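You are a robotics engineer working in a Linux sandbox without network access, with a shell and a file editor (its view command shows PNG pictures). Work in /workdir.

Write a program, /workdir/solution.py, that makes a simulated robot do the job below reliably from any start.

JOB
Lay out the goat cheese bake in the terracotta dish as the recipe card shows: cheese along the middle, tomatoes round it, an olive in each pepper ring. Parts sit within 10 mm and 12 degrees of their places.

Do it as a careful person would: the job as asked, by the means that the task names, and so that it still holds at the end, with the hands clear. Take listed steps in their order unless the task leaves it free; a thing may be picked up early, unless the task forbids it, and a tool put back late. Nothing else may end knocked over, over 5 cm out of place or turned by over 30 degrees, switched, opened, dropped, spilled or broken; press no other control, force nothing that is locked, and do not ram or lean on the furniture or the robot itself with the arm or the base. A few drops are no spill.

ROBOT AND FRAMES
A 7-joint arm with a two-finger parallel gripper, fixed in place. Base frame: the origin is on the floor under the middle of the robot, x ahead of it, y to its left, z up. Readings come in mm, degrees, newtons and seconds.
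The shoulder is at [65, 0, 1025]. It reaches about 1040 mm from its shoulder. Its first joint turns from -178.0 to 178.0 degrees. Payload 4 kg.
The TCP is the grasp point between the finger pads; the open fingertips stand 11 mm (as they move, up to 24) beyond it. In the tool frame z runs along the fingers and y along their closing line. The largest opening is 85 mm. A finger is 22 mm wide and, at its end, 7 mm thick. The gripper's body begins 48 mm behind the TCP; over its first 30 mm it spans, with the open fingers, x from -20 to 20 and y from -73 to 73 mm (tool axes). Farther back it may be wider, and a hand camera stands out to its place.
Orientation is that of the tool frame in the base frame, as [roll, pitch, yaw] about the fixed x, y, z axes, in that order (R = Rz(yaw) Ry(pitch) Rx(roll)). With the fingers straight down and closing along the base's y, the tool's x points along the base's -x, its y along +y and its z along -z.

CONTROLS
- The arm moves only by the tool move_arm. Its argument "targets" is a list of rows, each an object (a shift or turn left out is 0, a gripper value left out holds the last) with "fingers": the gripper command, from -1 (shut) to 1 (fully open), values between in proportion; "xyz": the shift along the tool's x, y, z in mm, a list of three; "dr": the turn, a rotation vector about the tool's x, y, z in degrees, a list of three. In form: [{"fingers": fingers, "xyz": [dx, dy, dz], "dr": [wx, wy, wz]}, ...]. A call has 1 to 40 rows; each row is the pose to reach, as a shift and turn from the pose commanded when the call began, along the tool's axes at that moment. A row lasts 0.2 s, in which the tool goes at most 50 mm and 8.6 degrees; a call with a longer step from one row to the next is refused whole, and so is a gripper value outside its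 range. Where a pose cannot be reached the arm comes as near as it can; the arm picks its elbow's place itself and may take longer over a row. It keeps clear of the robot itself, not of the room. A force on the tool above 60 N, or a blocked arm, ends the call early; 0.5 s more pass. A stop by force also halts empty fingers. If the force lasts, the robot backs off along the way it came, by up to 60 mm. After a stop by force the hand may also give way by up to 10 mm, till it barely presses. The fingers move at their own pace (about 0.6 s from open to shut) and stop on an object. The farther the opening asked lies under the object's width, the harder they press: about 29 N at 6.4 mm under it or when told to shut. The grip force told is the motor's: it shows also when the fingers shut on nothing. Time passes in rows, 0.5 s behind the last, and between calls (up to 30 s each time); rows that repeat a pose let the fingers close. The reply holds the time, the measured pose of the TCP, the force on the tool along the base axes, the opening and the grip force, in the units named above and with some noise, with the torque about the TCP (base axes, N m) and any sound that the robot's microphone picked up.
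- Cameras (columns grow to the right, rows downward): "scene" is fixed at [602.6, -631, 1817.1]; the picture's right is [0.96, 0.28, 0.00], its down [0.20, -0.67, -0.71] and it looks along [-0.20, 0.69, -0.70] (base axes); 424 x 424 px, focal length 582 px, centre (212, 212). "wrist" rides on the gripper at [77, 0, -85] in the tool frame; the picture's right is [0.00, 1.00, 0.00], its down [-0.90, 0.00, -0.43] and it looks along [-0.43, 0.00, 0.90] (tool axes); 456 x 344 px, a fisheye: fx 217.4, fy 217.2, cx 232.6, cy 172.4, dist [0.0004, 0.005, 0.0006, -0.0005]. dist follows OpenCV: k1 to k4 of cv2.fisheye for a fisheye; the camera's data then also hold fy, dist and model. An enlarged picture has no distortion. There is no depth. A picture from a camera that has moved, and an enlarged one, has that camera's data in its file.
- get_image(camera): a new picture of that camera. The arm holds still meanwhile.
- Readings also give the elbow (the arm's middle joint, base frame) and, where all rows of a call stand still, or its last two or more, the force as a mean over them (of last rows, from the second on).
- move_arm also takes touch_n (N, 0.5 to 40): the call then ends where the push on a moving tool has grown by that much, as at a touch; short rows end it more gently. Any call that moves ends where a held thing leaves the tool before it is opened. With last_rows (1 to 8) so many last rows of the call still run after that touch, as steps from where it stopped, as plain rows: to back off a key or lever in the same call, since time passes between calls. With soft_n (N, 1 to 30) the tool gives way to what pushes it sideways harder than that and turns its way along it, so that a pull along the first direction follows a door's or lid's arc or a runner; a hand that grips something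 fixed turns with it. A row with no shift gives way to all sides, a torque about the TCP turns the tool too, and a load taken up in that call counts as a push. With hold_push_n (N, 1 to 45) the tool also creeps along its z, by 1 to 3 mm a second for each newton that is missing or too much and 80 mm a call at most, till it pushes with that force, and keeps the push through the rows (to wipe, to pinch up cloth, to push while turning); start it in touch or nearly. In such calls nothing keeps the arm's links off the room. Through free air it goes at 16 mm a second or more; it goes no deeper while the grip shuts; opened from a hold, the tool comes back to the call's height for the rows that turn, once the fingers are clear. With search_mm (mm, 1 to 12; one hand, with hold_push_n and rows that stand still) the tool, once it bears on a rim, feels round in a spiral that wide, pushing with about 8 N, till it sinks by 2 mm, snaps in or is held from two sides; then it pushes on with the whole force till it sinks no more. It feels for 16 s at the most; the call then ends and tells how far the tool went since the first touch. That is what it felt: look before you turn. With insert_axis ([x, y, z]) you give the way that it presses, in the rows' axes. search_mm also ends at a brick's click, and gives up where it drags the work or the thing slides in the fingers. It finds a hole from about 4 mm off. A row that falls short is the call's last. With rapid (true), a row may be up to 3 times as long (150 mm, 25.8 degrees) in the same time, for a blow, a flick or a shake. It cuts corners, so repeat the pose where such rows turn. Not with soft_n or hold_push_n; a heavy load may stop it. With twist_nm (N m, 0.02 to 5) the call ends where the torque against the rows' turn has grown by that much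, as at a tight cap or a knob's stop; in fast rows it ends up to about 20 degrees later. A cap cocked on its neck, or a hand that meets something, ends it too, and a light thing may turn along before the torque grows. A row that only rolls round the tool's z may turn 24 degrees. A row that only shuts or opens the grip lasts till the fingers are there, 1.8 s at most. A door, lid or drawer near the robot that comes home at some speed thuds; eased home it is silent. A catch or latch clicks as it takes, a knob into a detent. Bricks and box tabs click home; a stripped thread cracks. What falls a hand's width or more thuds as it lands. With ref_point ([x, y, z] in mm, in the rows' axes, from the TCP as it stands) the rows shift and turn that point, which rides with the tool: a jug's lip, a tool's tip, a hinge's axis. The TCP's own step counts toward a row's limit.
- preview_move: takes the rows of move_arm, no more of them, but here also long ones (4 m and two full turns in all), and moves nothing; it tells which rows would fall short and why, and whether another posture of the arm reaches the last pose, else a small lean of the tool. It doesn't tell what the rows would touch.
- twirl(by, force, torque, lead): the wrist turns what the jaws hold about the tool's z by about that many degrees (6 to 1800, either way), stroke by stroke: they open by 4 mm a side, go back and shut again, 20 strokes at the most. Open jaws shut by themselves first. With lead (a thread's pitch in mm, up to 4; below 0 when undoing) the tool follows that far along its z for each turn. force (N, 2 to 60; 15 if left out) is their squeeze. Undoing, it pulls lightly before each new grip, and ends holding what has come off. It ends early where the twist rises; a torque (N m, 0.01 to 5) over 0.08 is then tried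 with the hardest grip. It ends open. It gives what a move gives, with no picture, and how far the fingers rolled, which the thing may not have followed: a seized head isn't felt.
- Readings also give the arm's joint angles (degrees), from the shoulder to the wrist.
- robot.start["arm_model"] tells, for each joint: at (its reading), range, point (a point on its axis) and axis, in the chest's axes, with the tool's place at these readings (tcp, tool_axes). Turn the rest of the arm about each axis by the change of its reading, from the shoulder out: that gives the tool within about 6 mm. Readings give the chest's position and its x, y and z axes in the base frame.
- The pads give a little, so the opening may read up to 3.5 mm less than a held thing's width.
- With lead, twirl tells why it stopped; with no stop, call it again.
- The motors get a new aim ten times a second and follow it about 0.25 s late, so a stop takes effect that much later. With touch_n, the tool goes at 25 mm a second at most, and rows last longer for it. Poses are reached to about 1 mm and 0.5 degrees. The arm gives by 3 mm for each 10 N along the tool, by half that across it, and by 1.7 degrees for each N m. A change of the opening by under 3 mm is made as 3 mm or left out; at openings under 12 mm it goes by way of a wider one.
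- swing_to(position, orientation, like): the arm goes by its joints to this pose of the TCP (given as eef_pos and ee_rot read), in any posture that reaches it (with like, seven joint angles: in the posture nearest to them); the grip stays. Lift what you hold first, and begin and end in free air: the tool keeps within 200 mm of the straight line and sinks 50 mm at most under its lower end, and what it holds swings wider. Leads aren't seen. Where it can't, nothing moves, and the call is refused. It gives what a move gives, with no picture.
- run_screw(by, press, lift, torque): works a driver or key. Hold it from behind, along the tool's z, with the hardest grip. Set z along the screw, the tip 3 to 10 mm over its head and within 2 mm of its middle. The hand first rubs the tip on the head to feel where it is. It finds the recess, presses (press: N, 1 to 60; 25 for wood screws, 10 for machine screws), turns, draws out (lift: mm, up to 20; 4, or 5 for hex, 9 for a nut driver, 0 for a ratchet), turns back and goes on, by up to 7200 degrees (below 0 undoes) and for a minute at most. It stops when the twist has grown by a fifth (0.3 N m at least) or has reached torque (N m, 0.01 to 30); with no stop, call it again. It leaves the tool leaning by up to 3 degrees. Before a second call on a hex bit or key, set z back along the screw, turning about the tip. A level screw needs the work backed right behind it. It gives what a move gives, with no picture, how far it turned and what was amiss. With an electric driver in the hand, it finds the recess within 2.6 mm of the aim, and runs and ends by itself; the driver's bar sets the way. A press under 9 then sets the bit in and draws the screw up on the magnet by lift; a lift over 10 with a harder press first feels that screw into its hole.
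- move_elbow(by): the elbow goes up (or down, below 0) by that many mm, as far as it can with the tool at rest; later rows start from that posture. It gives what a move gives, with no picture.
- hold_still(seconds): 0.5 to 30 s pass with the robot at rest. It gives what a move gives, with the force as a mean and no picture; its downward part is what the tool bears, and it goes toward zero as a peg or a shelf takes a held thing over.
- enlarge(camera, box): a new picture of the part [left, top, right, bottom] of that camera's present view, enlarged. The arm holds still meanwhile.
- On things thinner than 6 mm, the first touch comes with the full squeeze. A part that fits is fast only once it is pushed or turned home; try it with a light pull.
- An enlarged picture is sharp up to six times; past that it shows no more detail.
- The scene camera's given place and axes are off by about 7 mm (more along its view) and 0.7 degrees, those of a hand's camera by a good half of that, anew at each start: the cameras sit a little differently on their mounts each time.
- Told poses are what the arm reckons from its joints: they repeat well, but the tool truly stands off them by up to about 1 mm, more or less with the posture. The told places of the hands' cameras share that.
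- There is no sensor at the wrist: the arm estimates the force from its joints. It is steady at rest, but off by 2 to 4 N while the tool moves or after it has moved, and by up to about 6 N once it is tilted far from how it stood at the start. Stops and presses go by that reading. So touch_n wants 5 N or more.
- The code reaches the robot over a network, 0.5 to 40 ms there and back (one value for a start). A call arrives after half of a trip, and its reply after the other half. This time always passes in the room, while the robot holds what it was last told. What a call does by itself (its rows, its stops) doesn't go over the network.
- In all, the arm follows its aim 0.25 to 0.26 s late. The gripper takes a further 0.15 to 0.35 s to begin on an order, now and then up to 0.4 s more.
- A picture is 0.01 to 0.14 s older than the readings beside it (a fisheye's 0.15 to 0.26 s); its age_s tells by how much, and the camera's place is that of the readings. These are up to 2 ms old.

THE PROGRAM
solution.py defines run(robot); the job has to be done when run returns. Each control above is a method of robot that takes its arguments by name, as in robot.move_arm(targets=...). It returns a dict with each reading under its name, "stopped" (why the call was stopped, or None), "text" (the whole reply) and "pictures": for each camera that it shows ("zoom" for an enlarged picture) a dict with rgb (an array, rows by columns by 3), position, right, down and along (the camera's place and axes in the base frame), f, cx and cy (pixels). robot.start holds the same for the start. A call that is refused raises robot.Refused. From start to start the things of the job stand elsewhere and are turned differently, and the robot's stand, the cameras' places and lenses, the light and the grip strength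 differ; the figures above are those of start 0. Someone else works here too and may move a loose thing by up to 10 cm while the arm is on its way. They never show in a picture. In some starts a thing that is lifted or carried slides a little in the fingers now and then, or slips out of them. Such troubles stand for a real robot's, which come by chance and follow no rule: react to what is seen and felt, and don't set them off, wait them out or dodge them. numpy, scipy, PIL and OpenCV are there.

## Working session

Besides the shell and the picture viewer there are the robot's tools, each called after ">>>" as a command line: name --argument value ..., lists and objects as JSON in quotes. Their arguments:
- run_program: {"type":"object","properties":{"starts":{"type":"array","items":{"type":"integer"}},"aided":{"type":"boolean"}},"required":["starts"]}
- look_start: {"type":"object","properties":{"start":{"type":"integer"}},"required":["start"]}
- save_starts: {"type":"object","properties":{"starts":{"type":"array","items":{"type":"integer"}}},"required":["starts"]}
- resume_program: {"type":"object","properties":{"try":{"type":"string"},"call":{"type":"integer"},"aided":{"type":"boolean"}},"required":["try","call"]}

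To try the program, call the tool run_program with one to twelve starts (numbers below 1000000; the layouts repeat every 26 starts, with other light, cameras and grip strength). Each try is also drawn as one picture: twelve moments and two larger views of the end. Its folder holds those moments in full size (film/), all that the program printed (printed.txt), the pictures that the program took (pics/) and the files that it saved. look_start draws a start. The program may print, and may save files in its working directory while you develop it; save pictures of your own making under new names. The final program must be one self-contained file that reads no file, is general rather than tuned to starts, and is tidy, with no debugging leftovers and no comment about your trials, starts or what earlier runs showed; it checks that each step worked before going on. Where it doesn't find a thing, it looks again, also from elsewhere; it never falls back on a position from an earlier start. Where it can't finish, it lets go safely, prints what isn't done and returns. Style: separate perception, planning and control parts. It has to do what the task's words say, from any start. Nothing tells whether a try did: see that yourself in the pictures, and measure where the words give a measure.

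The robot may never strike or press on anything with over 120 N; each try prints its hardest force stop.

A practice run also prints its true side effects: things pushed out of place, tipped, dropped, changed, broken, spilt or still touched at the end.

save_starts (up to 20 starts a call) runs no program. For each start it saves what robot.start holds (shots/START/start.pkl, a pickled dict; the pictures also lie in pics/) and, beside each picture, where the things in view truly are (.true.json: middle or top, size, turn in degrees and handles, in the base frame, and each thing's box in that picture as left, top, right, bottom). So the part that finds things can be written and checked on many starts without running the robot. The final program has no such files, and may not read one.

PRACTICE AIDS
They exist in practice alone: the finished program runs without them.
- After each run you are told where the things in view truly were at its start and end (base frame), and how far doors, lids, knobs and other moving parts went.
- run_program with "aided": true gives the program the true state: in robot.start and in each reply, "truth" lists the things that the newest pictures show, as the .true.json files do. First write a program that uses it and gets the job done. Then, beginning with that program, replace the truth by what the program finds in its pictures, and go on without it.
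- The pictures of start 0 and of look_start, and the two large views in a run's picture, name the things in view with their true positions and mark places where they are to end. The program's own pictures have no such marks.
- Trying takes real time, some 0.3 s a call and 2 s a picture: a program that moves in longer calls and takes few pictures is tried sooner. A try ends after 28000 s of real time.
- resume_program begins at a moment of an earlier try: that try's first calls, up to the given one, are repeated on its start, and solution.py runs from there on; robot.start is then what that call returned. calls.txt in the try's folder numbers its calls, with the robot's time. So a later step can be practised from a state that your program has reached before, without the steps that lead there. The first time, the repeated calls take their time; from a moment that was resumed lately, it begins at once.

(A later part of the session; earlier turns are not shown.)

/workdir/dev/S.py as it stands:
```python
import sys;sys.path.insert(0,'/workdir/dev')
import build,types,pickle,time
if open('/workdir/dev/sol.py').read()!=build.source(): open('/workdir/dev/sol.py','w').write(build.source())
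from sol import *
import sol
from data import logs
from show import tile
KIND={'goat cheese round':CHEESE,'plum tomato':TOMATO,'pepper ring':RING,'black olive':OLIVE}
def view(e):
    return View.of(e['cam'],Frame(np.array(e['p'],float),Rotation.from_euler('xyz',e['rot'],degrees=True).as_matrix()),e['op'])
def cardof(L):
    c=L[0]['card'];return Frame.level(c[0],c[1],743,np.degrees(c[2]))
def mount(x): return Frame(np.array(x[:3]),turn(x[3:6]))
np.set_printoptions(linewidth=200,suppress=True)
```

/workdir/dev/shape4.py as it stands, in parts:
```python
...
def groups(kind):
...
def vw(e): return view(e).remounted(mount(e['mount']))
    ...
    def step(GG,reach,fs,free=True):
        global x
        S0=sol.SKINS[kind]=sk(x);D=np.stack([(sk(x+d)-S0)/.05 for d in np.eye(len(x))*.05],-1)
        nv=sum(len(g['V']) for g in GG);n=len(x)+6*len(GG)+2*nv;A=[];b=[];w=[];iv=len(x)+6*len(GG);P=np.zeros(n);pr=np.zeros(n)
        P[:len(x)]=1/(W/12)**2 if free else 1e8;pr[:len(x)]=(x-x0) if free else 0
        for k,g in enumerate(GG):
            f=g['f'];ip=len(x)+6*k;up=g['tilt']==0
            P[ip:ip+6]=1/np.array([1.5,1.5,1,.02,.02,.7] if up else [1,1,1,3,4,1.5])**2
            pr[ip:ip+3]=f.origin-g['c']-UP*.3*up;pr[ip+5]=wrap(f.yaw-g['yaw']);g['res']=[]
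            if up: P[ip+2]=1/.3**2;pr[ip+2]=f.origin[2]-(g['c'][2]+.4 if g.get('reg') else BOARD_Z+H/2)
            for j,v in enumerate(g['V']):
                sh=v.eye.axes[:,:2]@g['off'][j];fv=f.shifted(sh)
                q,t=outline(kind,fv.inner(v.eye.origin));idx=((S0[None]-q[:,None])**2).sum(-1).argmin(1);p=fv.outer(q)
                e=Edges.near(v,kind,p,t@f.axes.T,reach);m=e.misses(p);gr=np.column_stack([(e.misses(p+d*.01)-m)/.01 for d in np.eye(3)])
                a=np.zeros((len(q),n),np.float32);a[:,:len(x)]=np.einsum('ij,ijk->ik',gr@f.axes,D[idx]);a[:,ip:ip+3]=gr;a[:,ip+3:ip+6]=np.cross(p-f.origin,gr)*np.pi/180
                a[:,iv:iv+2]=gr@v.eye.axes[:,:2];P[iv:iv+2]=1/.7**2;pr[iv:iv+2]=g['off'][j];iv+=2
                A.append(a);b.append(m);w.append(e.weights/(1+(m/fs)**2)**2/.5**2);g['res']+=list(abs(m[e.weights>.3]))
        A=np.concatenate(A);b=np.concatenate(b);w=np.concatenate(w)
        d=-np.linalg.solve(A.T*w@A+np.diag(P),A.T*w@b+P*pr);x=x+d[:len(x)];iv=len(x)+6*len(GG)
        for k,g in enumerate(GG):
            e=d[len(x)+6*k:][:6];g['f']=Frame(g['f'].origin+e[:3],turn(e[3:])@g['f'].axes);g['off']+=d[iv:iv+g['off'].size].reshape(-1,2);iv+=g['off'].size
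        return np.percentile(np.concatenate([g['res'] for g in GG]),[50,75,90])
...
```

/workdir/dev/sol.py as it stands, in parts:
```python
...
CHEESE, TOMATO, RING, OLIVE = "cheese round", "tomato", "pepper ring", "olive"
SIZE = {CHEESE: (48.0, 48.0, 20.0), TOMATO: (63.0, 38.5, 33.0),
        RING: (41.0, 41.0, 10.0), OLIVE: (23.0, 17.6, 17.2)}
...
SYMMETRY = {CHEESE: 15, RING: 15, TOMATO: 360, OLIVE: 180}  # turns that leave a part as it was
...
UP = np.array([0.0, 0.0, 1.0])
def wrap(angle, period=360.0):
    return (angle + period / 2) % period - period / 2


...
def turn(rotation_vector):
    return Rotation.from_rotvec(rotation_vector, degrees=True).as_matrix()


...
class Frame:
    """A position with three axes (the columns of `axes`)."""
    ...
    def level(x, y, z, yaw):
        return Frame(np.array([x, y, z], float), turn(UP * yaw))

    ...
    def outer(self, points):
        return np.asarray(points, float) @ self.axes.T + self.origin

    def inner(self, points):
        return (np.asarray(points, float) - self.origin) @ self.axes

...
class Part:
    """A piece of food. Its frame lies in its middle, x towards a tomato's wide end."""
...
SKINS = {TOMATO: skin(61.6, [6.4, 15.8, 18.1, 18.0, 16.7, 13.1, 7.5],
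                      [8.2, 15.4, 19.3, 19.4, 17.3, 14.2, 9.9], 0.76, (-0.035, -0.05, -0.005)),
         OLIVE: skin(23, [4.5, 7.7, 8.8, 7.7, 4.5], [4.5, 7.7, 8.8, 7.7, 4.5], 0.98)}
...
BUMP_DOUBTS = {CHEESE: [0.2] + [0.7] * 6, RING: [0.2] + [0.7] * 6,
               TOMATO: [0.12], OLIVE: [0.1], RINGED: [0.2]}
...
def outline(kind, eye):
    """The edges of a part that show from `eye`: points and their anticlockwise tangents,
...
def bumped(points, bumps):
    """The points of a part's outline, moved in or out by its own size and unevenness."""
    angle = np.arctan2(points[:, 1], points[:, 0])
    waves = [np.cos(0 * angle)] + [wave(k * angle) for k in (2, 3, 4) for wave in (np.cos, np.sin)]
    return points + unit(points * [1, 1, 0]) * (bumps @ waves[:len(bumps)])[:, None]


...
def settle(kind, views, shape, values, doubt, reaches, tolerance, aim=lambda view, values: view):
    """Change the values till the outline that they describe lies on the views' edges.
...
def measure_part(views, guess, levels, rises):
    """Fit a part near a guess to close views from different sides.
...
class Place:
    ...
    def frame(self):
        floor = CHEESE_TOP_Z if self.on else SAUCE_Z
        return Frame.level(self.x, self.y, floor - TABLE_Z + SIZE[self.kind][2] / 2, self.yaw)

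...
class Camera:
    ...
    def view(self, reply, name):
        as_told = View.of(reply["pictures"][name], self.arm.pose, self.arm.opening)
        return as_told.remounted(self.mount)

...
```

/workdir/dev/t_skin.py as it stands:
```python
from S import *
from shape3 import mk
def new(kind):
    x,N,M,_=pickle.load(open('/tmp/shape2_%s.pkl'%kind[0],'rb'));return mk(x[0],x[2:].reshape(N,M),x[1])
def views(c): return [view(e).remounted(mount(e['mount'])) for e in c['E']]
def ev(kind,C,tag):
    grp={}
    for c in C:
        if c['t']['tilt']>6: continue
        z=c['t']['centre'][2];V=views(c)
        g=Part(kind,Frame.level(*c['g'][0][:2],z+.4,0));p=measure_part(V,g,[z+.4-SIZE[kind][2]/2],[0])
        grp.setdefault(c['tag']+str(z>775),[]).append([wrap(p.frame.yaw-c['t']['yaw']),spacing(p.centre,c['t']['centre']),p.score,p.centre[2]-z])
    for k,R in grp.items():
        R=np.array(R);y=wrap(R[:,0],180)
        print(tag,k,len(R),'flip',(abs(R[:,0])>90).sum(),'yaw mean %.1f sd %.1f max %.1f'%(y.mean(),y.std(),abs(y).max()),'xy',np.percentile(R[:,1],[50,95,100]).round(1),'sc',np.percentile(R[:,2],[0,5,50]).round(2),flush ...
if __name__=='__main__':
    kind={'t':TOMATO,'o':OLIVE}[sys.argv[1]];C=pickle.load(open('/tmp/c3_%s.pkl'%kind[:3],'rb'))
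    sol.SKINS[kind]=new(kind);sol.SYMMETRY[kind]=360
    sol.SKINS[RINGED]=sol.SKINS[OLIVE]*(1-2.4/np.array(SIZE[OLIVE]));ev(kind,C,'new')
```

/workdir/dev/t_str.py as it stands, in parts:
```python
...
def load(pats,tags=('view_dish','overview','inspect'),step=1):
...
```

```bash
cd /workdir; python3 - <<'E'
s=open('dev/shape4.py').read()
s=s.replace("        d=-np.linalg.solve(A.T*w@A+np.diag(P),A.T*w@b+P*pr)","""        Hs=np.zeros((n,n));gs=np.zeros(n);I=np.eye(N*M).reshape(N,M,-1)/base[...,None]
        Dm=np.r_[(np.roll(I,1,1)+np.roll(I,-1,1)-2*I).reshape(N*M,-1)*.5,(I[2:]+I[:-2]-2*I[1:-1]).reshape(-1,N*M)]/(W/38.5*1.0)
        Hs[2:len(x),2:len(x)]=Dm.T@Dm;gs[2:len(x)]=Dm.T@Dm@x[2:]
        d=-np.linalg.solve(A.T*w@A+np.diag(P)+Hs,A.T*w@b+P*pr+gs)""")
open('dev/shape4.py','w').write(s)
E
export OMP_NUM_THREADS=2; python3 dev/shape4.py t 7 8 3 2>&1 | cut -c1-1500 | grep -v '^\[(0'; python3 dev/shape4.py o 5 6 2 2>&1 | cut -c1-1500 | grep -v '^\[(0'
cat > dev/t_roll.py <<'E'
from t_skin import *
from shape3 import groups,vw
kind={'t':TOMATO,'o':OLIVE}[sys.argv[1]];C=pickle.load(open('/tmp/c3_%s.pkl'%kind[:3],'rb'))
sol.SKINS[kind]=new(kind);sol.SYMMETRY[kind]=360
def refine(views,frame,sd,td,tol,reaches):
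    def posed(values): return frame@Frame(values[:3],turn(values[3:6]))
    def shape(view,values):
        points,tangents=outline(kind,posed(values).inner(view.eye.origin))
        def draw(trial):
            pose=posed(trial);return pose.outer(bumped(points,trial[6:])),tangents@pose.axes.T
        return draw
    doubt=np.r_[sd,td,BUMP_DOUBTS[kind]]
    values,support=settle(kind,views,shape,0*doubt,doubt,reaches,tol)
    return Part(kind,posed(values),support)
def roll(f): return np.degrees(np.arctan2(f.axes[2,1],f.axes[2,2]))
D=[(c['run'][4:],c['t']['tilt'],np.array(c['t']['centre'],float),c['t']['yaw'],views(c)) for c in [c for c in C if c['tag']=='inspect' and c['t']['tilt']>6 and (kind==TOMATO or c['t']['centre'][2]<775)]+[c for c in C if c['tag']=='inspect' and c['t']['tilt']<=6 and c['t']['centre'][2]<775][::4]]
D+=[('m'+g['run'][4:],g['tilt'],g['c'],g['yaw'],[vw(e) for e in g['E'][:2]]) for g in groups(kind) if g['tilt']]
del C
if __name__=='__main__':
  for run,tilt,c,yaw,V in D:
    p=measure_part(V,Part(kind,Frame.level(*c,0)),[c[2]-SIZE[kind][2]/2],np.arange(-6,7,3));s='%-10s %3d  up %.2f'%(run,tilt,p.score)
    for tol in eval(sys.argv[2]):
        reaches=(2,1.5,1,1) if kind==TOMATO else (1.2,1,.7)
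        up=max((refine(V,p.frame@Frame.level(0,0,0,e),[3,3,3],[.01,.01,5],tol,reaches) for e in (0,180)),key=lambda q:q.score)
        R=sorted((refine(V,p.frame@Frame(0*UP,turn(UP*e)@turn([r,0,0])),[3,3,3],[10,4,5],tol,reaches) for e in (0,180) for r in range(-150,181,30) if abs(r)>20),key=lambda q:-q.score)
        s+=' | %.2f  %.2f r%4.0f e%4.0f (%.2f r%4.0f) %s'%(up.score,R[0].score,roll(R[0].frame),wrap(R[0].frame.yaw-yaw),R[1].score,roll(R[1].frame),'**' if (R[0].score>up.score)!=(tilt>25) else '  ')
    print(s,flush=True)
E
export OMP_NUM_THREADS=1 OPENBLAS_NUM_THREADS=1; (time python3 dev/t_roll.py t "(.4,.25)") > /tmp/a.txt 2>&1 & (time python3 dev/t_roll.py o "(.2,.1)") > /tmp/b.txt 2>&1; wait; cat /tmp/a.txt /tmp/b.txt
```

```text
upright [0.21 0.43 0.83]
155.0 0.71; -155.0 0.66; 158.0 0.63; -158.0 0.74; 64.0 0.73; -64.0 0.84; 64.0 0.67; -64.0 0.75; 158.0 0.75; -158.0 0.88; 155.0 0.8; -155.0 0.59; 155.0 0.78; -155.0 0.64; 110.0 0.93; -110.0 0.6; 45.0 0.99; -45.0 0.75; 
all [0.21 0.46 0.76] [61.14 16.26]
[[7.0, 6.5, 6.9, 8.8, 8.9, 8.3, 9.3, 8.9], [14.4, 13.7, 12.3, 14.5, 15.3, 14.4, 15.2, 15.9], [18.0, 16.2, 15.6, 16.6, 18.6, 17.6, 17.4, 19.6], [17.9, 16.7, 15.8, 17.1, 18.5, 18.6, 18.2, 19.8], [17.0, 15.6, 14.1, 15.7, 16.4, 17.3, 17.6, 17.4], [13.5, 12.5, 11.0, 12.4, 13.2, 14.0, 14.7, 14.0], [8.1, 6.9, 5.9, 6.8, 8.6, 8.8, 8.7, 8.3]]
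[-30.6 -18.9 -16.3] [30.6 18.5 16. ]
upright [0.07 0.14 0.22]
82.0 0.45; -82.0 0.47; 141.0 0.3; -141.0 0.2; 150.0 0.51; -150.0 0.56; 70.0 0.44; -70.0 0.49; 54.0 0.33; -54.0 0.41; 108.0 0.73; -108.0 0.67; 150.0 0.7; -150.0 0.6; 167.0 0.23; -167.0 0.2; 125.0 0.21; -125.0 0.2; 82.0 0.28; -82.0 0.22; 
all [0.08 0.17 0.34] [22.44  8.52]
[[4.3, 4.2, 4.3, 4.4, 4.6, 4.5], [7.2, 7.3, 7.5, 7.6, 8.0, 7.7], [8.4, 8.4, 8.6, 8.8, 9.2, 8.9], [7.3, 7.3, 7.6, 7.9, 8.0, 7.9], [4.5, 4.3, 4.4, 4.6, 4.8, 4.8]]
[-11.2  -8.8  -8.5] [11.2  8.4  8.5]
start44    158  up 0.64 | 0.47  0.61 r  23 e   3 (0.58 r 176)    | 0.35  0.51 r  22 e   3 (0.45 r 149)   
start50    123  up 0.53 | 0.55  0.62 r 122 e   2 (0.60 r 149)    | 0.44  0.50 r 119 e   2 (0.49 r 143)   
start50    123  up 0.64 | 0.65  0.70 r -27 e   4 (0.67 r 115)    | 0.53  0.57 r -27 e   4 (0.55 r 114)   
start50    123  up 0.49 | 0.53  0.57 r-123 e   5 (0.57 r 111)    | 0.43  0.47 r 161 e   2 (0.46 r-136)   
start8     166  up 0.58 | 0.55  0.70 r-179 e  -1 (0.66 r-166)    | 0.42  0.58 r-179 e  -1 (0.54 r-171)   
start22    117  up 0.66 | 0.65  0.70 r -17 e   2 (0.67 r-128)    | 0.55  0.58 r -15 e   2 (0.57 r   7)   
start44      0  up 0.77 | 0.77  0.75 r  12 e  -1 (0.70 r-117)    | 0.67  0.66 r  10 e  -1 (0.65 r  -5)   
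start47      0  up 0.71 | 0.76  0.76 r -12 e  -1 (0.73 r  18) ** | 0.64  0.63 r -11 e  -1 (0.61 r  17)   
start50      0  up 0.78 | 0.78  0.76 r  13 e  -0 (0.72 r-119)    | 0.68  0.67 r  12 e  -0 (0.61 r -11)   
start52      0  up 0.79 | 0.79  0.76 r -13 e  -0 (0.75 r  17)    | 0.69  0.67 r  15 e   0 (0.66 r -11)   
start54      0  up 0.76 | 0.75  0.76 r  15 e  -1 (0.74 r -14) ** | 0.65  0.64 r  13 e  -1 (0.63 r -13)   
start56      0  up 0.82 | 0.82  0.79 r -12 e  -1 (0.79 r  15)    | 0.74  0.71 r   8 e  -0 (0.66 r  -9)   
start12      0  up 0.65 | 0.65  0.64 r  15 e  -0 (0.64 r-153)    | 0.51  0.53 r  15 e  -1 (0.53 r-157) **
start19      0  up 0.80 | 0.80  0.78 r  14 e  -0 (0.76 r -15)    | 0.72  0.70 r  -7 e  -0 (0.68 r  14)   
start22      0  up 0.79 | 0.79  0.75 r -14 e  -1 (0.74 r  18)    | 0.69  0.65 r  15 e  -0 (0.64 r -11)   
start12      0  up 0.69 | 0.69  0.70 r  15 e  -1 (0.69 r -19) ** | 0.61  0.61 r  10 e  -1 (0.58 r -11) **
start19      0  up 0.81 | 0.81  0.79 r  12 e  -0 (0.77 r -18)    | 0.72  0.70 r   9 e  -0 (0.70 r  -9)   
start22      0  up 0.73 | 0.76  0.75 r  14 e  -0 (0.70 r -19)    | 0.67  0.66 r  10 e  -0 (0.59 r -19)   
start22      0  up 0.68 | 0.68  0.67 r-152 e  -0 (0.66 r -26)    | 0.56  0.52 r-152 e  -0 (0.52 r -15)   
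start39      0  up 0.75 | 0.75  0.74 r -13 e   0 (0.72 r  16)    | 0.63  0.64 r -11 e   1 (0.61 r  17) **
start41      0  up 0.77 | 0.78  0.74 r  11 e   0 (0.69 r-150)    | 0.69  0.66 r   8 e   0 (0.55 r-154)   
start43      0  up 0.78 | 0.78  0.78 r -12 e  -0 (0.75 r  13)    | 0.69  0.68 r  -9 e  -0 (0.65 r   8)   
start45      0  up 0.82 | 0.82  0.81 r -13 e  -0 (0.79 r  15)    | 0.71  0.71 r -10 e  -0 (0.70 r   8)   
start47      0  up 0.79 | 0.79  0.75 r -11 e  -1 (0.73 r  17)    | 0.70  0.65 r  -9 e  -1 (0.63 r  11)   
start49      0  up 0.81 | 0.80  0.78 r  14 e  -0 (0.69 r -20)    | 0.70  0.68 r  13 e  -0 (0.65 r  -7)   
start3       0  up 0.76 | 0.75  0.79 r  15 e  -1 (0.75 r-117) ** | 0.63  0.68 r  14 e  -1 (0.62 r-117) **
mstart3    155  up 0.65 | 0.65  0.77 r-153 e  -1 (0.72 r 179)    | 0.53  0.67 r-153 e  -0 (0.64 r 179)   
mstart3    158  up 0.63 | 0.64  0.68 r 131 e   5 (0.67 r 172)    | 0.52  0.56 r 132 e   5 (0.54 r 137)   
mstart3     64  up 0.52 | 0.51  0.52 r  30 e   2 (0.51 r 121)    | 0.40  0.42 r  41 e   1 (0.41 r-113)   
mstart11    64  up 0.50 | 0.49  0.63 r  66 e   0 (0.60 r -64)    | 0.39  0.55 r  66 e   0 (0.49 r -64)   
mstart11   158  up 0.64 | 0.64  0.68 r-180 e   3 (0.63 r  29)    | 0.52  0.54 r 176 e   2 (0.52 r  19)   
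mstart11   155  up 0.61 | 0.57  0.73 r-151 e  -0 (0.69 r-136)    | 0.43  0.63 r-151 e  -0 (0.59 r-135)   
mstart11   155  up 0.55 | 0.56  0.69 r-147 e   0 (0.59 r -20)    | 0.42  0.58 r-147 e   0 (0.52 r-156)   
mstart11   110  up 0.50 | 0.50  0.61 r 115 e   2 (0.58 r 131)    | 0.42  0.54 r 113 e   2 (0.49 r 126)   
mstart11    45  up 0.50 | 0.49  0.63 r -59 e  -4 (0.60 r -36)    | 0.38  0.51 r -60 e  -4 (0.48 r -36)   

real	1m3.589s
user	1m2.847s
sys	0m0.439s
start52     19  up 0.77 | 0.73  0.75 r -29 e  -0 (0.74 r 151) ** | 0.61  0.63 r -16 e  -0 (0.63 r 150) **
start52    125  up 0.82 | 0.69  0.85 r-118 e-178 (0.85 r -88)    | 0.52  0.74 r-120 e-179 (0.74 r-114)   
start54    104  up 0.77 | 0.65  0.69 r  19 e 176 (0.68 r-177)    | 0.48  0.57 r -18 e 178 (0.57 r-174)   
start54    104  up 0.64 | 0.54  0.67 r-122 e  -1 (0.67 r -34)    | 0.42  0.58 r -27 e 178 (0.58 r 151)   
start12    143  up 0.79 | 0.61  0.71 r-122 e  -3 (0.70 r-137)    | 0.43  0.56 r -78 e  -2 (0.55 r-125)   
start12    143  up 0.84 | 0.72  0.75 r -30 e  -1 (0.75 r -55)    | 0.56  0.62 r-178 e   1 (0.61 r 179)   
start17     70  up 0.66 | 0.45  0.49 r-160 e   2 (0.49 r -63)    | 0.31  0.38 r-163 e   1 (0.37 r-141)   
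start22    167  up 0.70 | 0.58  0.65 r  51 e  -1 (0.63 r  28)    | 0.46  0.55 r 157 e   0 (0.53 r  36)   
start22    167  up 0.63 | 0.48  0.60 r -81 e-178 (0.59 r  70)    | 0.36  0.49 r -81 e-180 (0.48 r-147)   
start22    167  up 0.77 | 0.63  0.72 r-130 e   3 (0.71 r-142)    | 0.44  0.57 r-127 e   2 (0.57 r -72)   
start22    167  up 0.69 | 0.55  0.64 r  46 e  -1 (0.64 r  28)    | 0.42  0.53 r -45 e 177 (0.52 r 124)   
start22    167  up 0.76 | 0.60  0.67 r  75 e  -2 (0.65 r-127)    | 0.44  0.53 r-134 e 177 (0.52 r  72)   
start22    167  up 0.87 | 0.76  0.83 r-179 e   2 (0.82 r -36)    | 0.60  0.73 r 158 e   1 (0.72 r-157)   
start19     82  up 0.58 | 0.41  0.47 r-130 e 178 (0.47 r-176)    | 0.27  0.34 r-151 e 177 (0.34 r-123)   
start19     84  up 0.55 | 0.28  0.37 r -90 e-113 (0.34 r  89)    | 0.16  0.23 r -86 e-111 (0.22 r  73)   
start19     83  up 0.53 | 0.39  0.40 r -94 e 161 (0.39 r  62)    | 0.28  0.28 r -52 e 164 (0.27 r  63)   
start41     75  up 0.78 | 0.70  0.72 r  23 e 179 (0.72 r -22)    | 0.51  0.60 r  46 e  -1 (0.59 r  23)   
start41     54  up 0.78 | 0.64  0.68 r -54 e   1 (0.68 r 154)    | 0.47  0.55 r  20 e  -1 (0.54 r -12)   
start46    125  up 0.81 | 0.67  0.70 r  69 e 179 (0.70 r-107)    | 0.50  0.54 r -58 e  -1 (0.54 r -33)   
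start46    125  up 0.77 | 0.65  0.73 r-125 e-179 (0.71 r -54)    | 0.50  0.60 r-125 e 180 (0.60 r-134)   
start44      0  up 0.84 | 0.69  0.70 r  93 e 179 (0.70 r -24) ** | 0.54  0.57 r  54 e   4 (0.56 r  26) **
start47      0  up 0.91 | 0.87  0.87 r -26 e   1 (0.86 r  30)    | 0.78  0.79 r -18 e   1 (0.76 r -36) **
start50      0  up 0.87 | 0.81  0.80 r  23 e   1 (0.80 r -24)    | 0.65  0.66 r  21 e   1 (0.64 r -11) **
start52      0  up 0.87 | 0.80  0.81 r  25 e   0 (0.80 r -16) ** | 0.63  0.66 r  12 e   0 (0.65 r  48) **
start54      0  up 0.85 | 0.81  0.81 r -23 e  -1 (0.79 r  24) ** | 0.71  0.71 r -24 e  -1 (0.67 r -34)   
start56      0  up 0.89 | 0.84  0.83 r  21 e   1 (0.83 r -24)    | 0.71  0.71 r  21 e   1 (0.69 r -16) **
start12      0  up 0.86 | 0.77  0.78 r -28 e  -2 (0.76 r 153) ** | 0.56  0.60 r -29 e  -2 (0.59 r -42) **
start19      0  up 0.88 | 0.84  0.85 r -33 e   0 (0.84 r -46) ** | 0.73  0.73 r -33 e   0 (0.71 r  27) **
start22      0  up 0.90 | 0.84  0.84 r  27 e   1 (0.83 r -26)    | 0.71  0.70 r  24 e   1 (0.69 r -26)   
start12      0  up 0.89 | 0.86  0.86 r -25 e  -1 (0.85 r  24)    | 0.77  0.76 r -22 e  -1 (0.75 r  23)   
start19      0  up 0.89 | 0.86  0.87 r -27 e   0 (0.86 r -44) ** | 0.79  0.80 r -24 e   0 (0.76 r -40) **
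start22      0  up 0.87 | 0.73  0.73 r -12 e  -2 (0.73 r  32) ** | 0.55  0.55 r -12 e  -2 (0.54 r -35) **
start19      0  up 0.89 | 0.86  0.86 r -16 e  -1 (0.85 r -50)    | 0.78  0.78 r -14 e  -1 (0.74 r -31) **
start39      0  up 0.89 | 0.86  0.86 r -12 e   0 (0.85 r  20) ** | 0.79  0.77 r -11 e   0 (0.77 r  13)   
start41      0  up 0.87 | 0.80  0.80 r  26 e   2 (0.79 r -29) ** | 0.65  0.66 r  24 e   2 (0.65 r -25) **
start43      0  up 0.89 | 0.83  0.83 r -26 e   1 (0.82 r  22)    | 0.67  0.68 r -24 e   1 (0.67 r  19) **
start45      0  up 0.88 | 0.84  0.84 r -17 e  -1 (0.84 r -31)    | 0.75  0.75 r -12 e  -1 (0.72 r  11)   
start47      0  up 0.89 | 0.83  0.83 r -15 e  -0 (0.83 r  38)    | 0.70  0.73 r  17 e   1 (0.70 r  36) **
start49      0  up 0.88 | 0.82  0.82 r -11 e  -0 (0.81 r  20)    | 0.68  0.67 r  -9 e  -1 (0.67 r  15)   
start3       0  up 0.87 | 0.78  0.79 r -25 e  -0 (0.77 r  27) ** | 0.61  0.64 r -20 e   0 (0.63 r  19) **
mstart17    82  up 0.71 | 0.58  0.69 r-125 e-179 (0.68 r -59)    | 0.44  0.56 r  68 e   2 (0.55 r-126)   
mstart17   141  up 0.76 | 0.68  0.73 r-112 e 179 (0.73 r -84)    | 0.52  0.62 r-111 e 179 (0.61 r -82)   
mstart17   150  up 0.77 | 0.66  0.73 r-121 e 179 (0.71 r 153)    | 0.48  0.61 r-153 e  -0 (0.59 r-122)   
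mstart17    70  up 0.76 | 0.69  0.72 r -86 e-180 (0.71 r  85)    | 0.56  0.64 r -85 e-180 (0.63 r  85)   
mstart3     54  up 0.70 | 0.57  0.59 r -32 e  -0 (0.59 r -81)    | 0.42  0.48 r -79 e  -1 (0.47 r 169)   
mstart3    108  up 0.76 | 0.65  0.69 r  96 e   0 (0.68 r  71)    | 0.49  0.57 r  97 e   0 (0.56 r -97)   
mstart3    150  up 0.77 | 0.69  0.76 r-172 e   0 (0.75 r-149)    | 0.52  0.69 r-152 e  -0 (0.69 r-132)   
mstart3    167  up 0.79 | 0.70  0.77 r-147 e   0 (0.76 r-134)    | 0.54  0.70 r-132 e  -1 (0.66 r-158)   
mstart3    125  up 0.78 | 0.71  0.77 r  86 e   3 (0.77 r -86)    | 0.56  0.70 r -85 e-178 (0.69 r  85)   
mstart3     82  up 0.75 | 0.66  0.70 r  94 e-178 (0.70 r -94)    | 0.52  0.58 r  95 e-178 (0.55 r  86)   

real	1m7.748s
user	1m6.500s
sys	0m0.506s
```

```bash
cd /workdir; sed -i 's#/(W/38.5\*1.0)#/(W/38.5*float(sys.argv[5]))#' dev/shape4.py
export OMP_NUM_THREADS=2; python3 dev/shape4.py t 7 8 3 5 2>&1 | cut -c1-1500 | grep -v '^\[(0'; python3 dev/shape4.py o 5 6 2 20 2>&1 | cut -c1-1500 | grep -v '^\[(0';  python3 dev/shape3.py o 5 6 2>&1 | cut -c1-1500 
```

```text
upright [0.2  0.42 0.76]
155.0 0.93; -155.0 0.66; 158.0 0.64; -158.0 0.73; 64.0 0.69; -64.0 0.99; 64.0 0.63; -64.0 0.79; 158.0 0.8; -158.0 0.78; 155.0 0.78; -155.0 0.62; 155.0 0.8; -155.0 0.61; 110.0 1.0; -110.0 0.68; 45.0 1.05; -45.0 0.74; 
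all [0.19 0.41 0.71] [61.74 16.17]
[[1.2, 4.6, 4.1, 8.0, 8.3, 7.3, 10.2, 8.8], [14.0, 13.8, 11.5, 14.3, 15.4, 13.6, 14.0, 16.7], [17.7, 15.6, 15.3, 16.5, 18.9, 15.4, 11.7, 19.7], [17.7, 16.4, 15.3, 17.1, 19.0, 18.3, 17.3, 19.8], [16.7, 15.3, 13.5, 15.7, 16.8, 17.6, 17.8, 17.3], [13.2, 12.2, 10.2, 12.3, 13.6, 14.2, 15.1, 13.9], [7.7, 6.7, 4.8, 6.5, 9.1, 9.3, 8.7, 7.5]]
[-30.9 -19.3 -16.2] [30.9 18.9 15.6]
upright [0.07 0.13 0.22]
82.0 0.68; -82.0 0.31; 141.0 0.4; -141.0 0.17; 150.0 0.45; -150.0 0.49; 70.0 0.47; -70.0 0.59; 54.0 0.24; -54.0 0.72; 108.0 0.67; -108.0 0.7; 150.0 0.41; -150.0 0.66; 167.0 0.22; -167.0 0.18; 125.0 0.23; -125.0 0.21; 82.0 0.27; -82.0 0.3; 
all [0.08 0.15 0.28] [22.45  8.51]
[[4.3, 3.9, 4.0, 4.2, 5.1, 5.1], [7.3, 6.9, 7.3, 7.6, 8.6, 8.2], [8.4, 8.0, 8.1, 8.7, 9.5, 9.3], [7.3, 6.9, 7.2, 7.9, 8.3, 8.2], [4.7, 3.9, 4.1, 4.4, 5.4, 5.3]]
[-11.2  -8.8  -8.5] [11.2  8.5  8. ]
[(0.0, 6), (82.0, 7), (141.0, 4), (150.0, 4), (70.0, 4), (0.0, 3), (0.0, 5), (54.0, 5), (108.0, 5), (150.0, 3), (167.0, 4), (125.0, 3), (82.0, 4), (0.0, 5)]
upright [0.06 0.11 0.23]
82.0 0.51; -82.0 0.2; 141.0 0.24; -141.0 0.21; 150.0 0.52; -150.0 0.47; 70.0 0.54; -70.0 0.58; 54.0 0.16; -54.0 0.78; 108.0 0.44; -108.0 0.7; 150.0 0.37; -150.0 0.77; 167.0 0.18; -167.0 0.29; 125.0 0.19; -125.0 0.45; 82.0 0.23; -82.0 0.36; 
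all [0.07 0.14 0.32] [22.84  8.51]
[[4.3, 3.8, 3.8, 4.1, 5.1, 4.8], [7.5, 6.9, 7.1, 7.7, 8.4, 8.3], [8.6, 8.1, 8.0, 8.9, 9.4, 9.4], [7.6, 7.0, 7.2, 8.0, 8.3, 8.3], [4.8, 4.0, 4.1, 4.4, 5.3, 5.2]]
[-11.4  -8.9  -8.5] [11.4  8.7  7.9]
[(0.0, 0, 0, np.float64(0.06)), (82.0, -81, 13, np.float64(0.08)), (141.0, -141, -12, np.float64(0.07)), (150.0, -149, -2, np.float64(0.15)), (70.0, 69, -10, np.float64(0.13)), (0.0, 0, 0, np.float64(0.06)), (0.0, 0, 0, np.float64(0.05)), (54.0, 51, 14, np.float64(0.05)), (108.0, 109, 6, np.float64(0.06)), (150.0, 149, -5, np.float64(0.07)), (167.0, 168, 12, np.float64(0.07)), (125.0, 120, 11, np.float64(0.06)), (82.0, 76, 11, np.float64(0.1)), (0.0, 0, 0, np.float64(0.06))]
```

```bash
cd /workdir; python3 - <<'E'
s=open('dev/t_roll.py').read()
s=s.replace("def roll(f)","""def lying(r):
    T=[turn([0,p,0])@turn([r,0,0]) for p in range(-20,21,2)]
    return min(T,key=lambda a:-(sol.SKINS[kind]@a[2]).min())
LY={r:lying(r) for r in range(-180,180,int(sys.argv[3]))}
print([(r,round(np.degrees(np.arcsin(a[2,0]))),round(-(sol.SKINS[kind]@a[2]).min(),1)) for r,a in LY.items()])
def roll(f)""")
s=s.replace("turn(UP*e)@turn([r,0,0])),[3,3,3],[10,4,5],tol,reaches) for e in (0,180) for r in range(-150,181,30) if abs(r)>20)","turn(UP*e)@LY[r]),[3,3,3],[5,3,3],tol,reaches) for e in (0,180) for r in LY if abs(r)>35)")
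open('dev/t_roll.py','w').write(s)
E
export OMP_NUM_THREADS=1 OPENBLAS_NUM_THREADS=1; (time python3 dev/t_roll.py t "(.4,.25)" 20) > /tmp/a.txt 2>&1 & (time python3 dev/t_roll.py o "(.2,.1)" 20) > /tmp/b.txt 2>&1; wait; cat /tmp/a.txt /tmp/b.txt | sed 's/np.float64//g'
```

```text
[(-180, 6, (15.3)), (-160, 4, (15.8)), (-140, -2, (16.4)), (-120, -2, (16.7)), (-100, 2, (17.5)), (-80, 8, (18.6)), (-60, 12, (19.3)), (-40, 10, (19.6)), (-20, 2, (18.7)), (0, 0, (16.2)), (20, -10, (17.1)), (40, -8, (18.1)), (60, 2, (18.9)), (80, 8, (18.9)), (100, 8, (18.7)), (120, 4, (18.1)), (140, 2, (17.1)), (160, 2, (16.0))]
start44    158  up 0.56 | 0.45  0.59 r 161 e   2 (0.56 r 143)    | 0.33  0.48 r 161 e   2 (0.46 r 145)   
start50    123  up 0.55 | 0.58  0.71 r 117 e   1 (0.59 r  65)    | 0.46  0.58 r 116 e   1 (0.47 r  67)   
start50    123  up 0.64 | 0.65  0.69 r-120 e   3 (0.61 r 116)    | 0.53  0.54 r-121 e   3 (0.52 r 116)   
start50    123  up 0.49 | 0.42  0.54 r 159 e   0 (0.54 r-118)    | 0.34  0.45 r-118 e   1 (0.44 r 170)   
start8     166  up 0.50 | 0.48  0.56 r 178 e   1 (0.54 r 159)    | 0.38  0.43 r 150 e   1 (0.42 r 159)   
start22    117  up 0.56 | 0.56  0.65 r 139 e   1 (0.63 r 124)    | 0.46  0.53 r 140 e   1 (0.52 r 128)   
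start44      0  up 0.80 | 0.79  0.66 r-142 e   1 (0.60 r-156)    | 0.70  0.55 r-143 e   2 (0.53 r-150)   
start47      0  up 0.79 | 0.79  0.62 r -36 e  -1 (0.61 r 122)    | 0.68  0.51 r -34 e  -1 (0.49 r 122)   
start50      0  up 0.83 | 0.83  0.65 r-141 e   2 (0.63 r -32)    | 0.76  0.53 r-140 e   1 (0.50 r -30)   
start52      0  up 0.82 | 0.81  0.62 r -38 e  -2 (0.61 r 144)    | 0.72  0.51 r-146 e   3 (0.50 r -37)   
start54      0  up 0.80 | 0.80  0.67 r-142 e   2 (0.60 r-123)    | 0.71  0.54 r-141 e   2 (0.50 r-127)   
start56      0  up 0.84 | 0.84  0.67 r -34 e  -2 (0.62 r 144)    | 0.76  0.56 r -29 e  -2 (0.55 r-141)   
start12      0  up 0.70 | 0.69  0.59 r-144 e   1 (0.57 r-177)    | 0.55  0.51 r-145 e   1 (0.48 r-152)   
start19      0  up 0.83 | 0.83  0.66 r -32 e  -2 (0.63 r 141)    | 0.75  0.55 r -30 e  -2 (0.54 r  35)   
start22      0  up 0.83 | 0.83  0.66 r -33 e  -2 (0.62 r-124)    | 0.74  0.56 r -29 e  -1 (0.51 r-125)   
start12      0  up 0.72 | 0.70  0.60 r-142 e   1 (0.57 r 123)    | 0.62  0.49 r-142 e   1 (0.47 r 123)   
start19      0  up 0.85 | 0.85  0.65 r -34 e  -2 (0.63 r  36)    | 0.77  0.56 r -29 e  -2 (0.54 r  35)   
start22      0  up 0.81 | 0.81  0.67 r-142 e   2 (0.61 r-158)    | 0.71  0.55 r-142 e   1 (0.55 r-151)   
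start22      0  up 0.72 | 0.73  0.68 r-143 e   1 (0.67 r-154)    | 0.60  0.55 r-153 e   0 (0.52 r-145)   
start39      0  up 0.79 | 0.79  0.63 r-138 e   3 (0.63 r -34)    | 0.68  0.53 r -32 e  -1 (0.47 r-135)   
start41      0  up 0.83 | 0.83  0.62 r 156 e   0 (0.61 r-140)    | 0.75  0.50 r-139 e   1 (0.50 r 142)   
start43      0  up 0.83 | 0.83  0.64 r -34 e  -3 (0.61 r-143)    | 0.72  0.51 r-143 e   2 (0.51 r -32)   
start45      0  up 0.83 | 0.84  0.66 r -36 e  -1 (0.62 r-140)    | 0.74  0.58 r -28 e  -1 (0.54 r-140)   
start47      0  up 0.84 | 0.84  0.61 r -34 e  -2 (0.60 r 145)    | 0.75  0.50 r -28 e  -2 (0.48 r 148)   
start49      0  up 0.85 | 0.85  0.64 r -34 e  -2 (0.62 r-122)    | 0.77  0.57 r -29 e  -2 (0.50 r-139)   
start3       0  up 0.78 | 0.78  0.66 r -32 e  -2 (0.65 r-140)    | 0.68  0.57 r -25 e  -1 (0.51 r-139)   
mstart3    155  up 0.59 | 0.58  0.75 r-145 e  -0 (0.73 r-154)    | 0.46  0.63 r-145 e  -0 (0.63 r-152)   
mstart3    158  up 0.60 | 0.59  0.66 r 156 e   2 (0.60 r 177)    | 0.47  0.53 r 168 e   2 (0.52 r 153)   
mstart3     64  up 0.51 | 0.50  0.50 r 138 e-180 (0.50 r -84) ** | 0.41  0.41 r -84 e  -1 (0.37 r  45) **
mstart11    64  up 0.37 | 0.36  0.48 r 141 e   9 (0.42 r  78)    | 0.28  0.39 r 142 e   8 (0.36 r -43)   
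mstart11   158  up 0.64 | 0.58  0.65 r 172 e   4 (0.62 r 158)    | 0.47  0.53 r 171 e   4 (0.50 r 145)   
mstart11   155  up 0.60 | 0.61  0.70 r-153 e   0 (0.70 r-145)    | 0.50  0.61 r-147 e   0 (0.59 r-152)   
mstart11   155  up 0.52 | 0.51  0.67 r-146 e   0 (0.65 r-154)    | 0.41  0.58 r-150 e   0 (0.56 r-148)   
mstart11   110  up 0.47 | 0.47  0.61 r 116 e   1 (0.52 r-151)    | 0.38  0.51 r 116 e   1 (0.43 r-109)   
mstart11    45  up 0.49 | 0.48  0.63 r -58 e  -6 (0.51 r -75)    | 0.39  0.50 r -58 e  -7 (0.44 r -70)   

real	1m23.644s
user	1m22.419s
sys	0m0.542s
[(-180, 2, (8.0)), (-160, 0, (8.0)), (-140, 0, (8.0)), (-120, 0, (8.1)), (-100, 0, (8.3)), (-80, 0, (8.6)), (-60, -2, (8.9)), (-40, -2, (9.2)), (-20, 0, (9.2)), (0, 0, (8.5)), (20, 4, (9.4)), (40, 6, (9.4)), (60, 2, (9.2)), (80, -2, (8.9)), (100, -4, (8.6)), (120, -2, (8.4)), (140, 0, (8.2)), (160, 2, (8.1))]
start52     19  up 0.77 | 0.73  0.71 r 179 e-179 (0.70 r-162)    | 0.62  0.58 r 174 e 180 (0.57 r-163)   
start52    125  up 0.81 | 0.67  0.80 r-119 e   2 (0.80 r-122)    | 0.50  0.73 r  59 e-177 (0.69 r  49)   
start54    104  up 0.77 | 0.64  0.67 r-161 e 175 (0.66 r 137)    | 0.46  0.56 r-156 e 175 (0.55 r-130)   
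start54    104  up 0.66 | 0.53  0.62 r  38 e 180 (0.61 r-117)    | 0.41  0.58 r 178 e 180 (0.57 r-105)   
start12    143  up 0.78 | 0.60  0.70 r-138 e  -3 (0.69 r-123)    | 0.42  0.53 r-125 e  -3 (0.52 r-131)   
start12    143  up 0.84 | 0.71  0.76 r -40 e   0 (0.75 r -55)    | 0.54  0.62 r -38 e  -0 (0.62 r 180)   
start17     70  up 0.66 | 0.46  0.51 r-180 e   2 (0.49 r-158)    | 0.32  0.38 r  46 e-178 (0.38 r-145)   
start22    167  up 0.69 | 0.57  0.63 r  38 e  -2 (0.59 r-137)    | 0.45  0.55 r-178 e  -0 (0.53 r-162)   
start22    167  up 0.65 | 0.52  0.58 r  82 e-180 (0.56 r-160)    | 0.38  0.48 r  83 e-179 (0.45 r-153)   
start22    167  up 0.77 | 0.60  0.72 r -63 e-177 (0.69 r-141)    | 0.40  0.57 r -65 e-177 (0.57 r-135)   
start22    167  up 0.69 | 0.55  0.63 r  36 e  -2 (0.59 r-143)    | 0.42  0.51 r 179 e  -1 (0.50 r-164)   
start22    167  up 0.74 | 0.59  0.65 r  79 e 178 (0.64 r 160)    | 0.43  0.52 r  79 e-180 (0.51 r 158)   
start22    167  up 0.86 | 0.75  0.84 r 180 e   2 (0.83 r 165)    | 0.59  0.73 r-176 e   1 (0.72 r-170)   
start19     82  up 0.59 | 0.46  0.48 r -59 e  -2 (0.47 r  41)    | 0.34  0.35 r -82 e  -1 (0.35 r  41)   
start19     84  up 0.55 | 0.28  0.31 r  60 e  67 (0.30 r -41)    | 0.17  0.22 r -40 e-109 (0.22 r  85)   
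start19     83  up 0.52 | 0.39  0.41 r 157 e -17 (0.41 r -63)    | 0.26  0.29 r 100 e -20 (0.29 r 132)   
start41     75  up 0.79 | 0.70  0.71 r -35 e 179 (0.69 r 176)    | 0.53  0.57 r -32 e 178 (0.57 r  37)   
start41     54  up 0.77 | 0.62  0.69 r 160 e   1 (0.68 r 177)    | 0.45  0.55 r 162 e   1 (0.55 r 176)   
start46    125  up 0.80 | 0.66  0.70 r -54 e  -1 (0.69 r -69)    | 0.50  0.53 r-109 e  -4 (0.52 r-113)   
start46    125  up 0.77 | 0.64  0.70 r-119 e-180 (0.70 r-139)    | 0.48  0.59 r  56 e   2 (0.58 r-124)   
start44      0  up 0.84 | 0.70  0.69 r 141 e 179 (0.69 r -39)    | 0.52  0.54 r  30 e   2 (0.53 r 105) **
start47      0  up 0.91 | 0.88  0.85 r 142 e-180 (0.84 r  37)    | 0.79  0.73 r -23 e   1 (0.72 r 143)   
start50      0  up 0.87 | 0.81  0.77 r 160 e 179 (0.76 r-180)    | 0.65  0.64 r -23 e  -1 (0.61 r  27)   
start52      0  up 0.87 | 0.81  0.78 r  34 e   1 (0.78 r 157)    | 0.65  0.65 r  32 e   1 (0.61 r -31)   
start54      0  up 0.85 | 0.81  0.78 r  39 e  -1 (0.76 r -36)    | 0.70  0.68 r -23 e  -1 (0.64 r 122)   
start56      0  up 0.89 | 0.85  0.82 r  37 e   2 (0.81 r -33)    | 0.72  0.72 r  19 e   1 (0.65 r -28)   
start12      0  up 0.86 | 0.78  0.76 r 140 e 178 (0.76 r 159)    | 0.57  0.60 r -32 e  -2 (0.56 r -54) **
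start19      0  up 0.88 | 0.84  0.83 r 139 e 180 (0.83 r  36)    | 0.72  0.71 r-135 e-179 (0.70 r 139)   
start22      0  up 0.90 | 0.84  0.84 r 143 e 179 (0.83 r 158) ** | 0.71  0.71 r 130 e 179 (0.71 r 137) **
start12      0  up 0.89 | 0.87  0.84 r  34 e  -0 (0.84 r 139)    | 0.78  0.76 r -19 e  -1 (0.75 r  33)   
start19      0  up 0.89 | 0.86  0.85 r 142 e 179 (0.85 r 155)    | 0.78  0.75 r 153 e 180 (0.75 r 143)   
start22      0  up 0.87 | 0.73  0.73 r 139 e-180 (0.71 r 158)    | 0.54  0.56 r 142 e   0 (0.55 r 153) **
start19      0  up 0.89 | 0.87  0.83 r 139 e 179 (0.82 r 158)    | 0.80  0.75 r -17 e  -0 (0.70 r  25)   
start39      0  up 0.89 | 0.87  0.82 r  35 e  -0 (0.82 r 159)    | 0.80  0.75 r  23 e   0 (0.72 r -17)   
start41      0  up 0.86 | 0.80  0.80 r 140 e-180 (0.80 r 122) ** | 0.66  0.66 r 131 e-180 (0.64 r 122) **
start43      0  up 0.89 | 0.84  0.79 r 162 e-178 (0.79 r 141)    | 0.68  0.66 r  31 e   1 (0.64 r 163)   
start45      0  up 0.88 | 0.85  0.79 r  39 e  -2 (0.79 r -35)    | 0.78  0.73 r -17 e  -0 (0.70 r  23)   
start47      0  up 0.89 | 0.83  0.80 r 160 e-179 (0.80 r 140)    | 0.69  0.69 r  35 e   1 (0.65 r  43)   
start49      0  up 0.88 | 0.82  0.80 r  38 e  -0 (0.79 r 164)    | 0.68  0.68 r  21 e  -0 (0.63 r 164) **
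start3       0  up 0.88 | 0.79  0.76 r-179 e-179 (0.76 r-160)    | 0.61  0.61 r -25 e   1 (0.60 r  31) **
mstart17    82  up 0.72 | 0.59  0.69 r-138 e-178 (0.69 r  42)    | 0.41  0.58 r  59 e   2 (0.56 r  45)   
mstart17   141  up 0.75 | 0.67  0.72 r -61 e 179 (0.72 r -41)    | 0.49  0.61 r -42 e-180 (0.60 r -61)   
mstart17   150  up 0.77 | 0.66  0.73 r 139 e  -0 (0.71 r-142)    | 0.46  0.60 r 150 e  -0 (0.59 r 156)   
mstart17    70  up 0.76 | 0.69  0.72 r  78 e   1 (0.72 r  57)    | 0.56  0.62 r  77 e   1 (0.62 r-118)   
mstart3     54  up 0.70 | 0.58  0.59 r 139 e-180 (0.58 r -38)    | 0.42  0.46 r -44 e  -1 (0.46 r 146)   
mstart3    108  up 0.76 | 0.64  0.69 r 103 e   0 (0.68 r  56)    | 0.43  0.58 r-109 e-179 (0.57 r 119)   
mstart3    150  up 0.77 | 0.65  0.75 r-159 e   0 (0.75 r-140)    | 0.44  0.67 r-144 e   1 (0.67 r-155)   
mstart3    167  up 0.79 | 0.69  0.75 r-142 e   0 (0.74 r-163)    | 0.53  0.62 r-145 e   0 (0.61 r-154)   
mstart3    125  up 0.77 | 0.68  0.75 r -58 e-178 (0.75 r-118)    | 0.49  0.65 r -77 e-178 (0.65 r-126)   
mstart3     82  up 0.75 | 0.63  0.70 r 100 e-178 (0.70 r  85)    | 0.48  0.56 r  86 e-178 (0.55 r 100)   

real	1m26.838s
user	1m25.477s
sys	0m0.451s
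```

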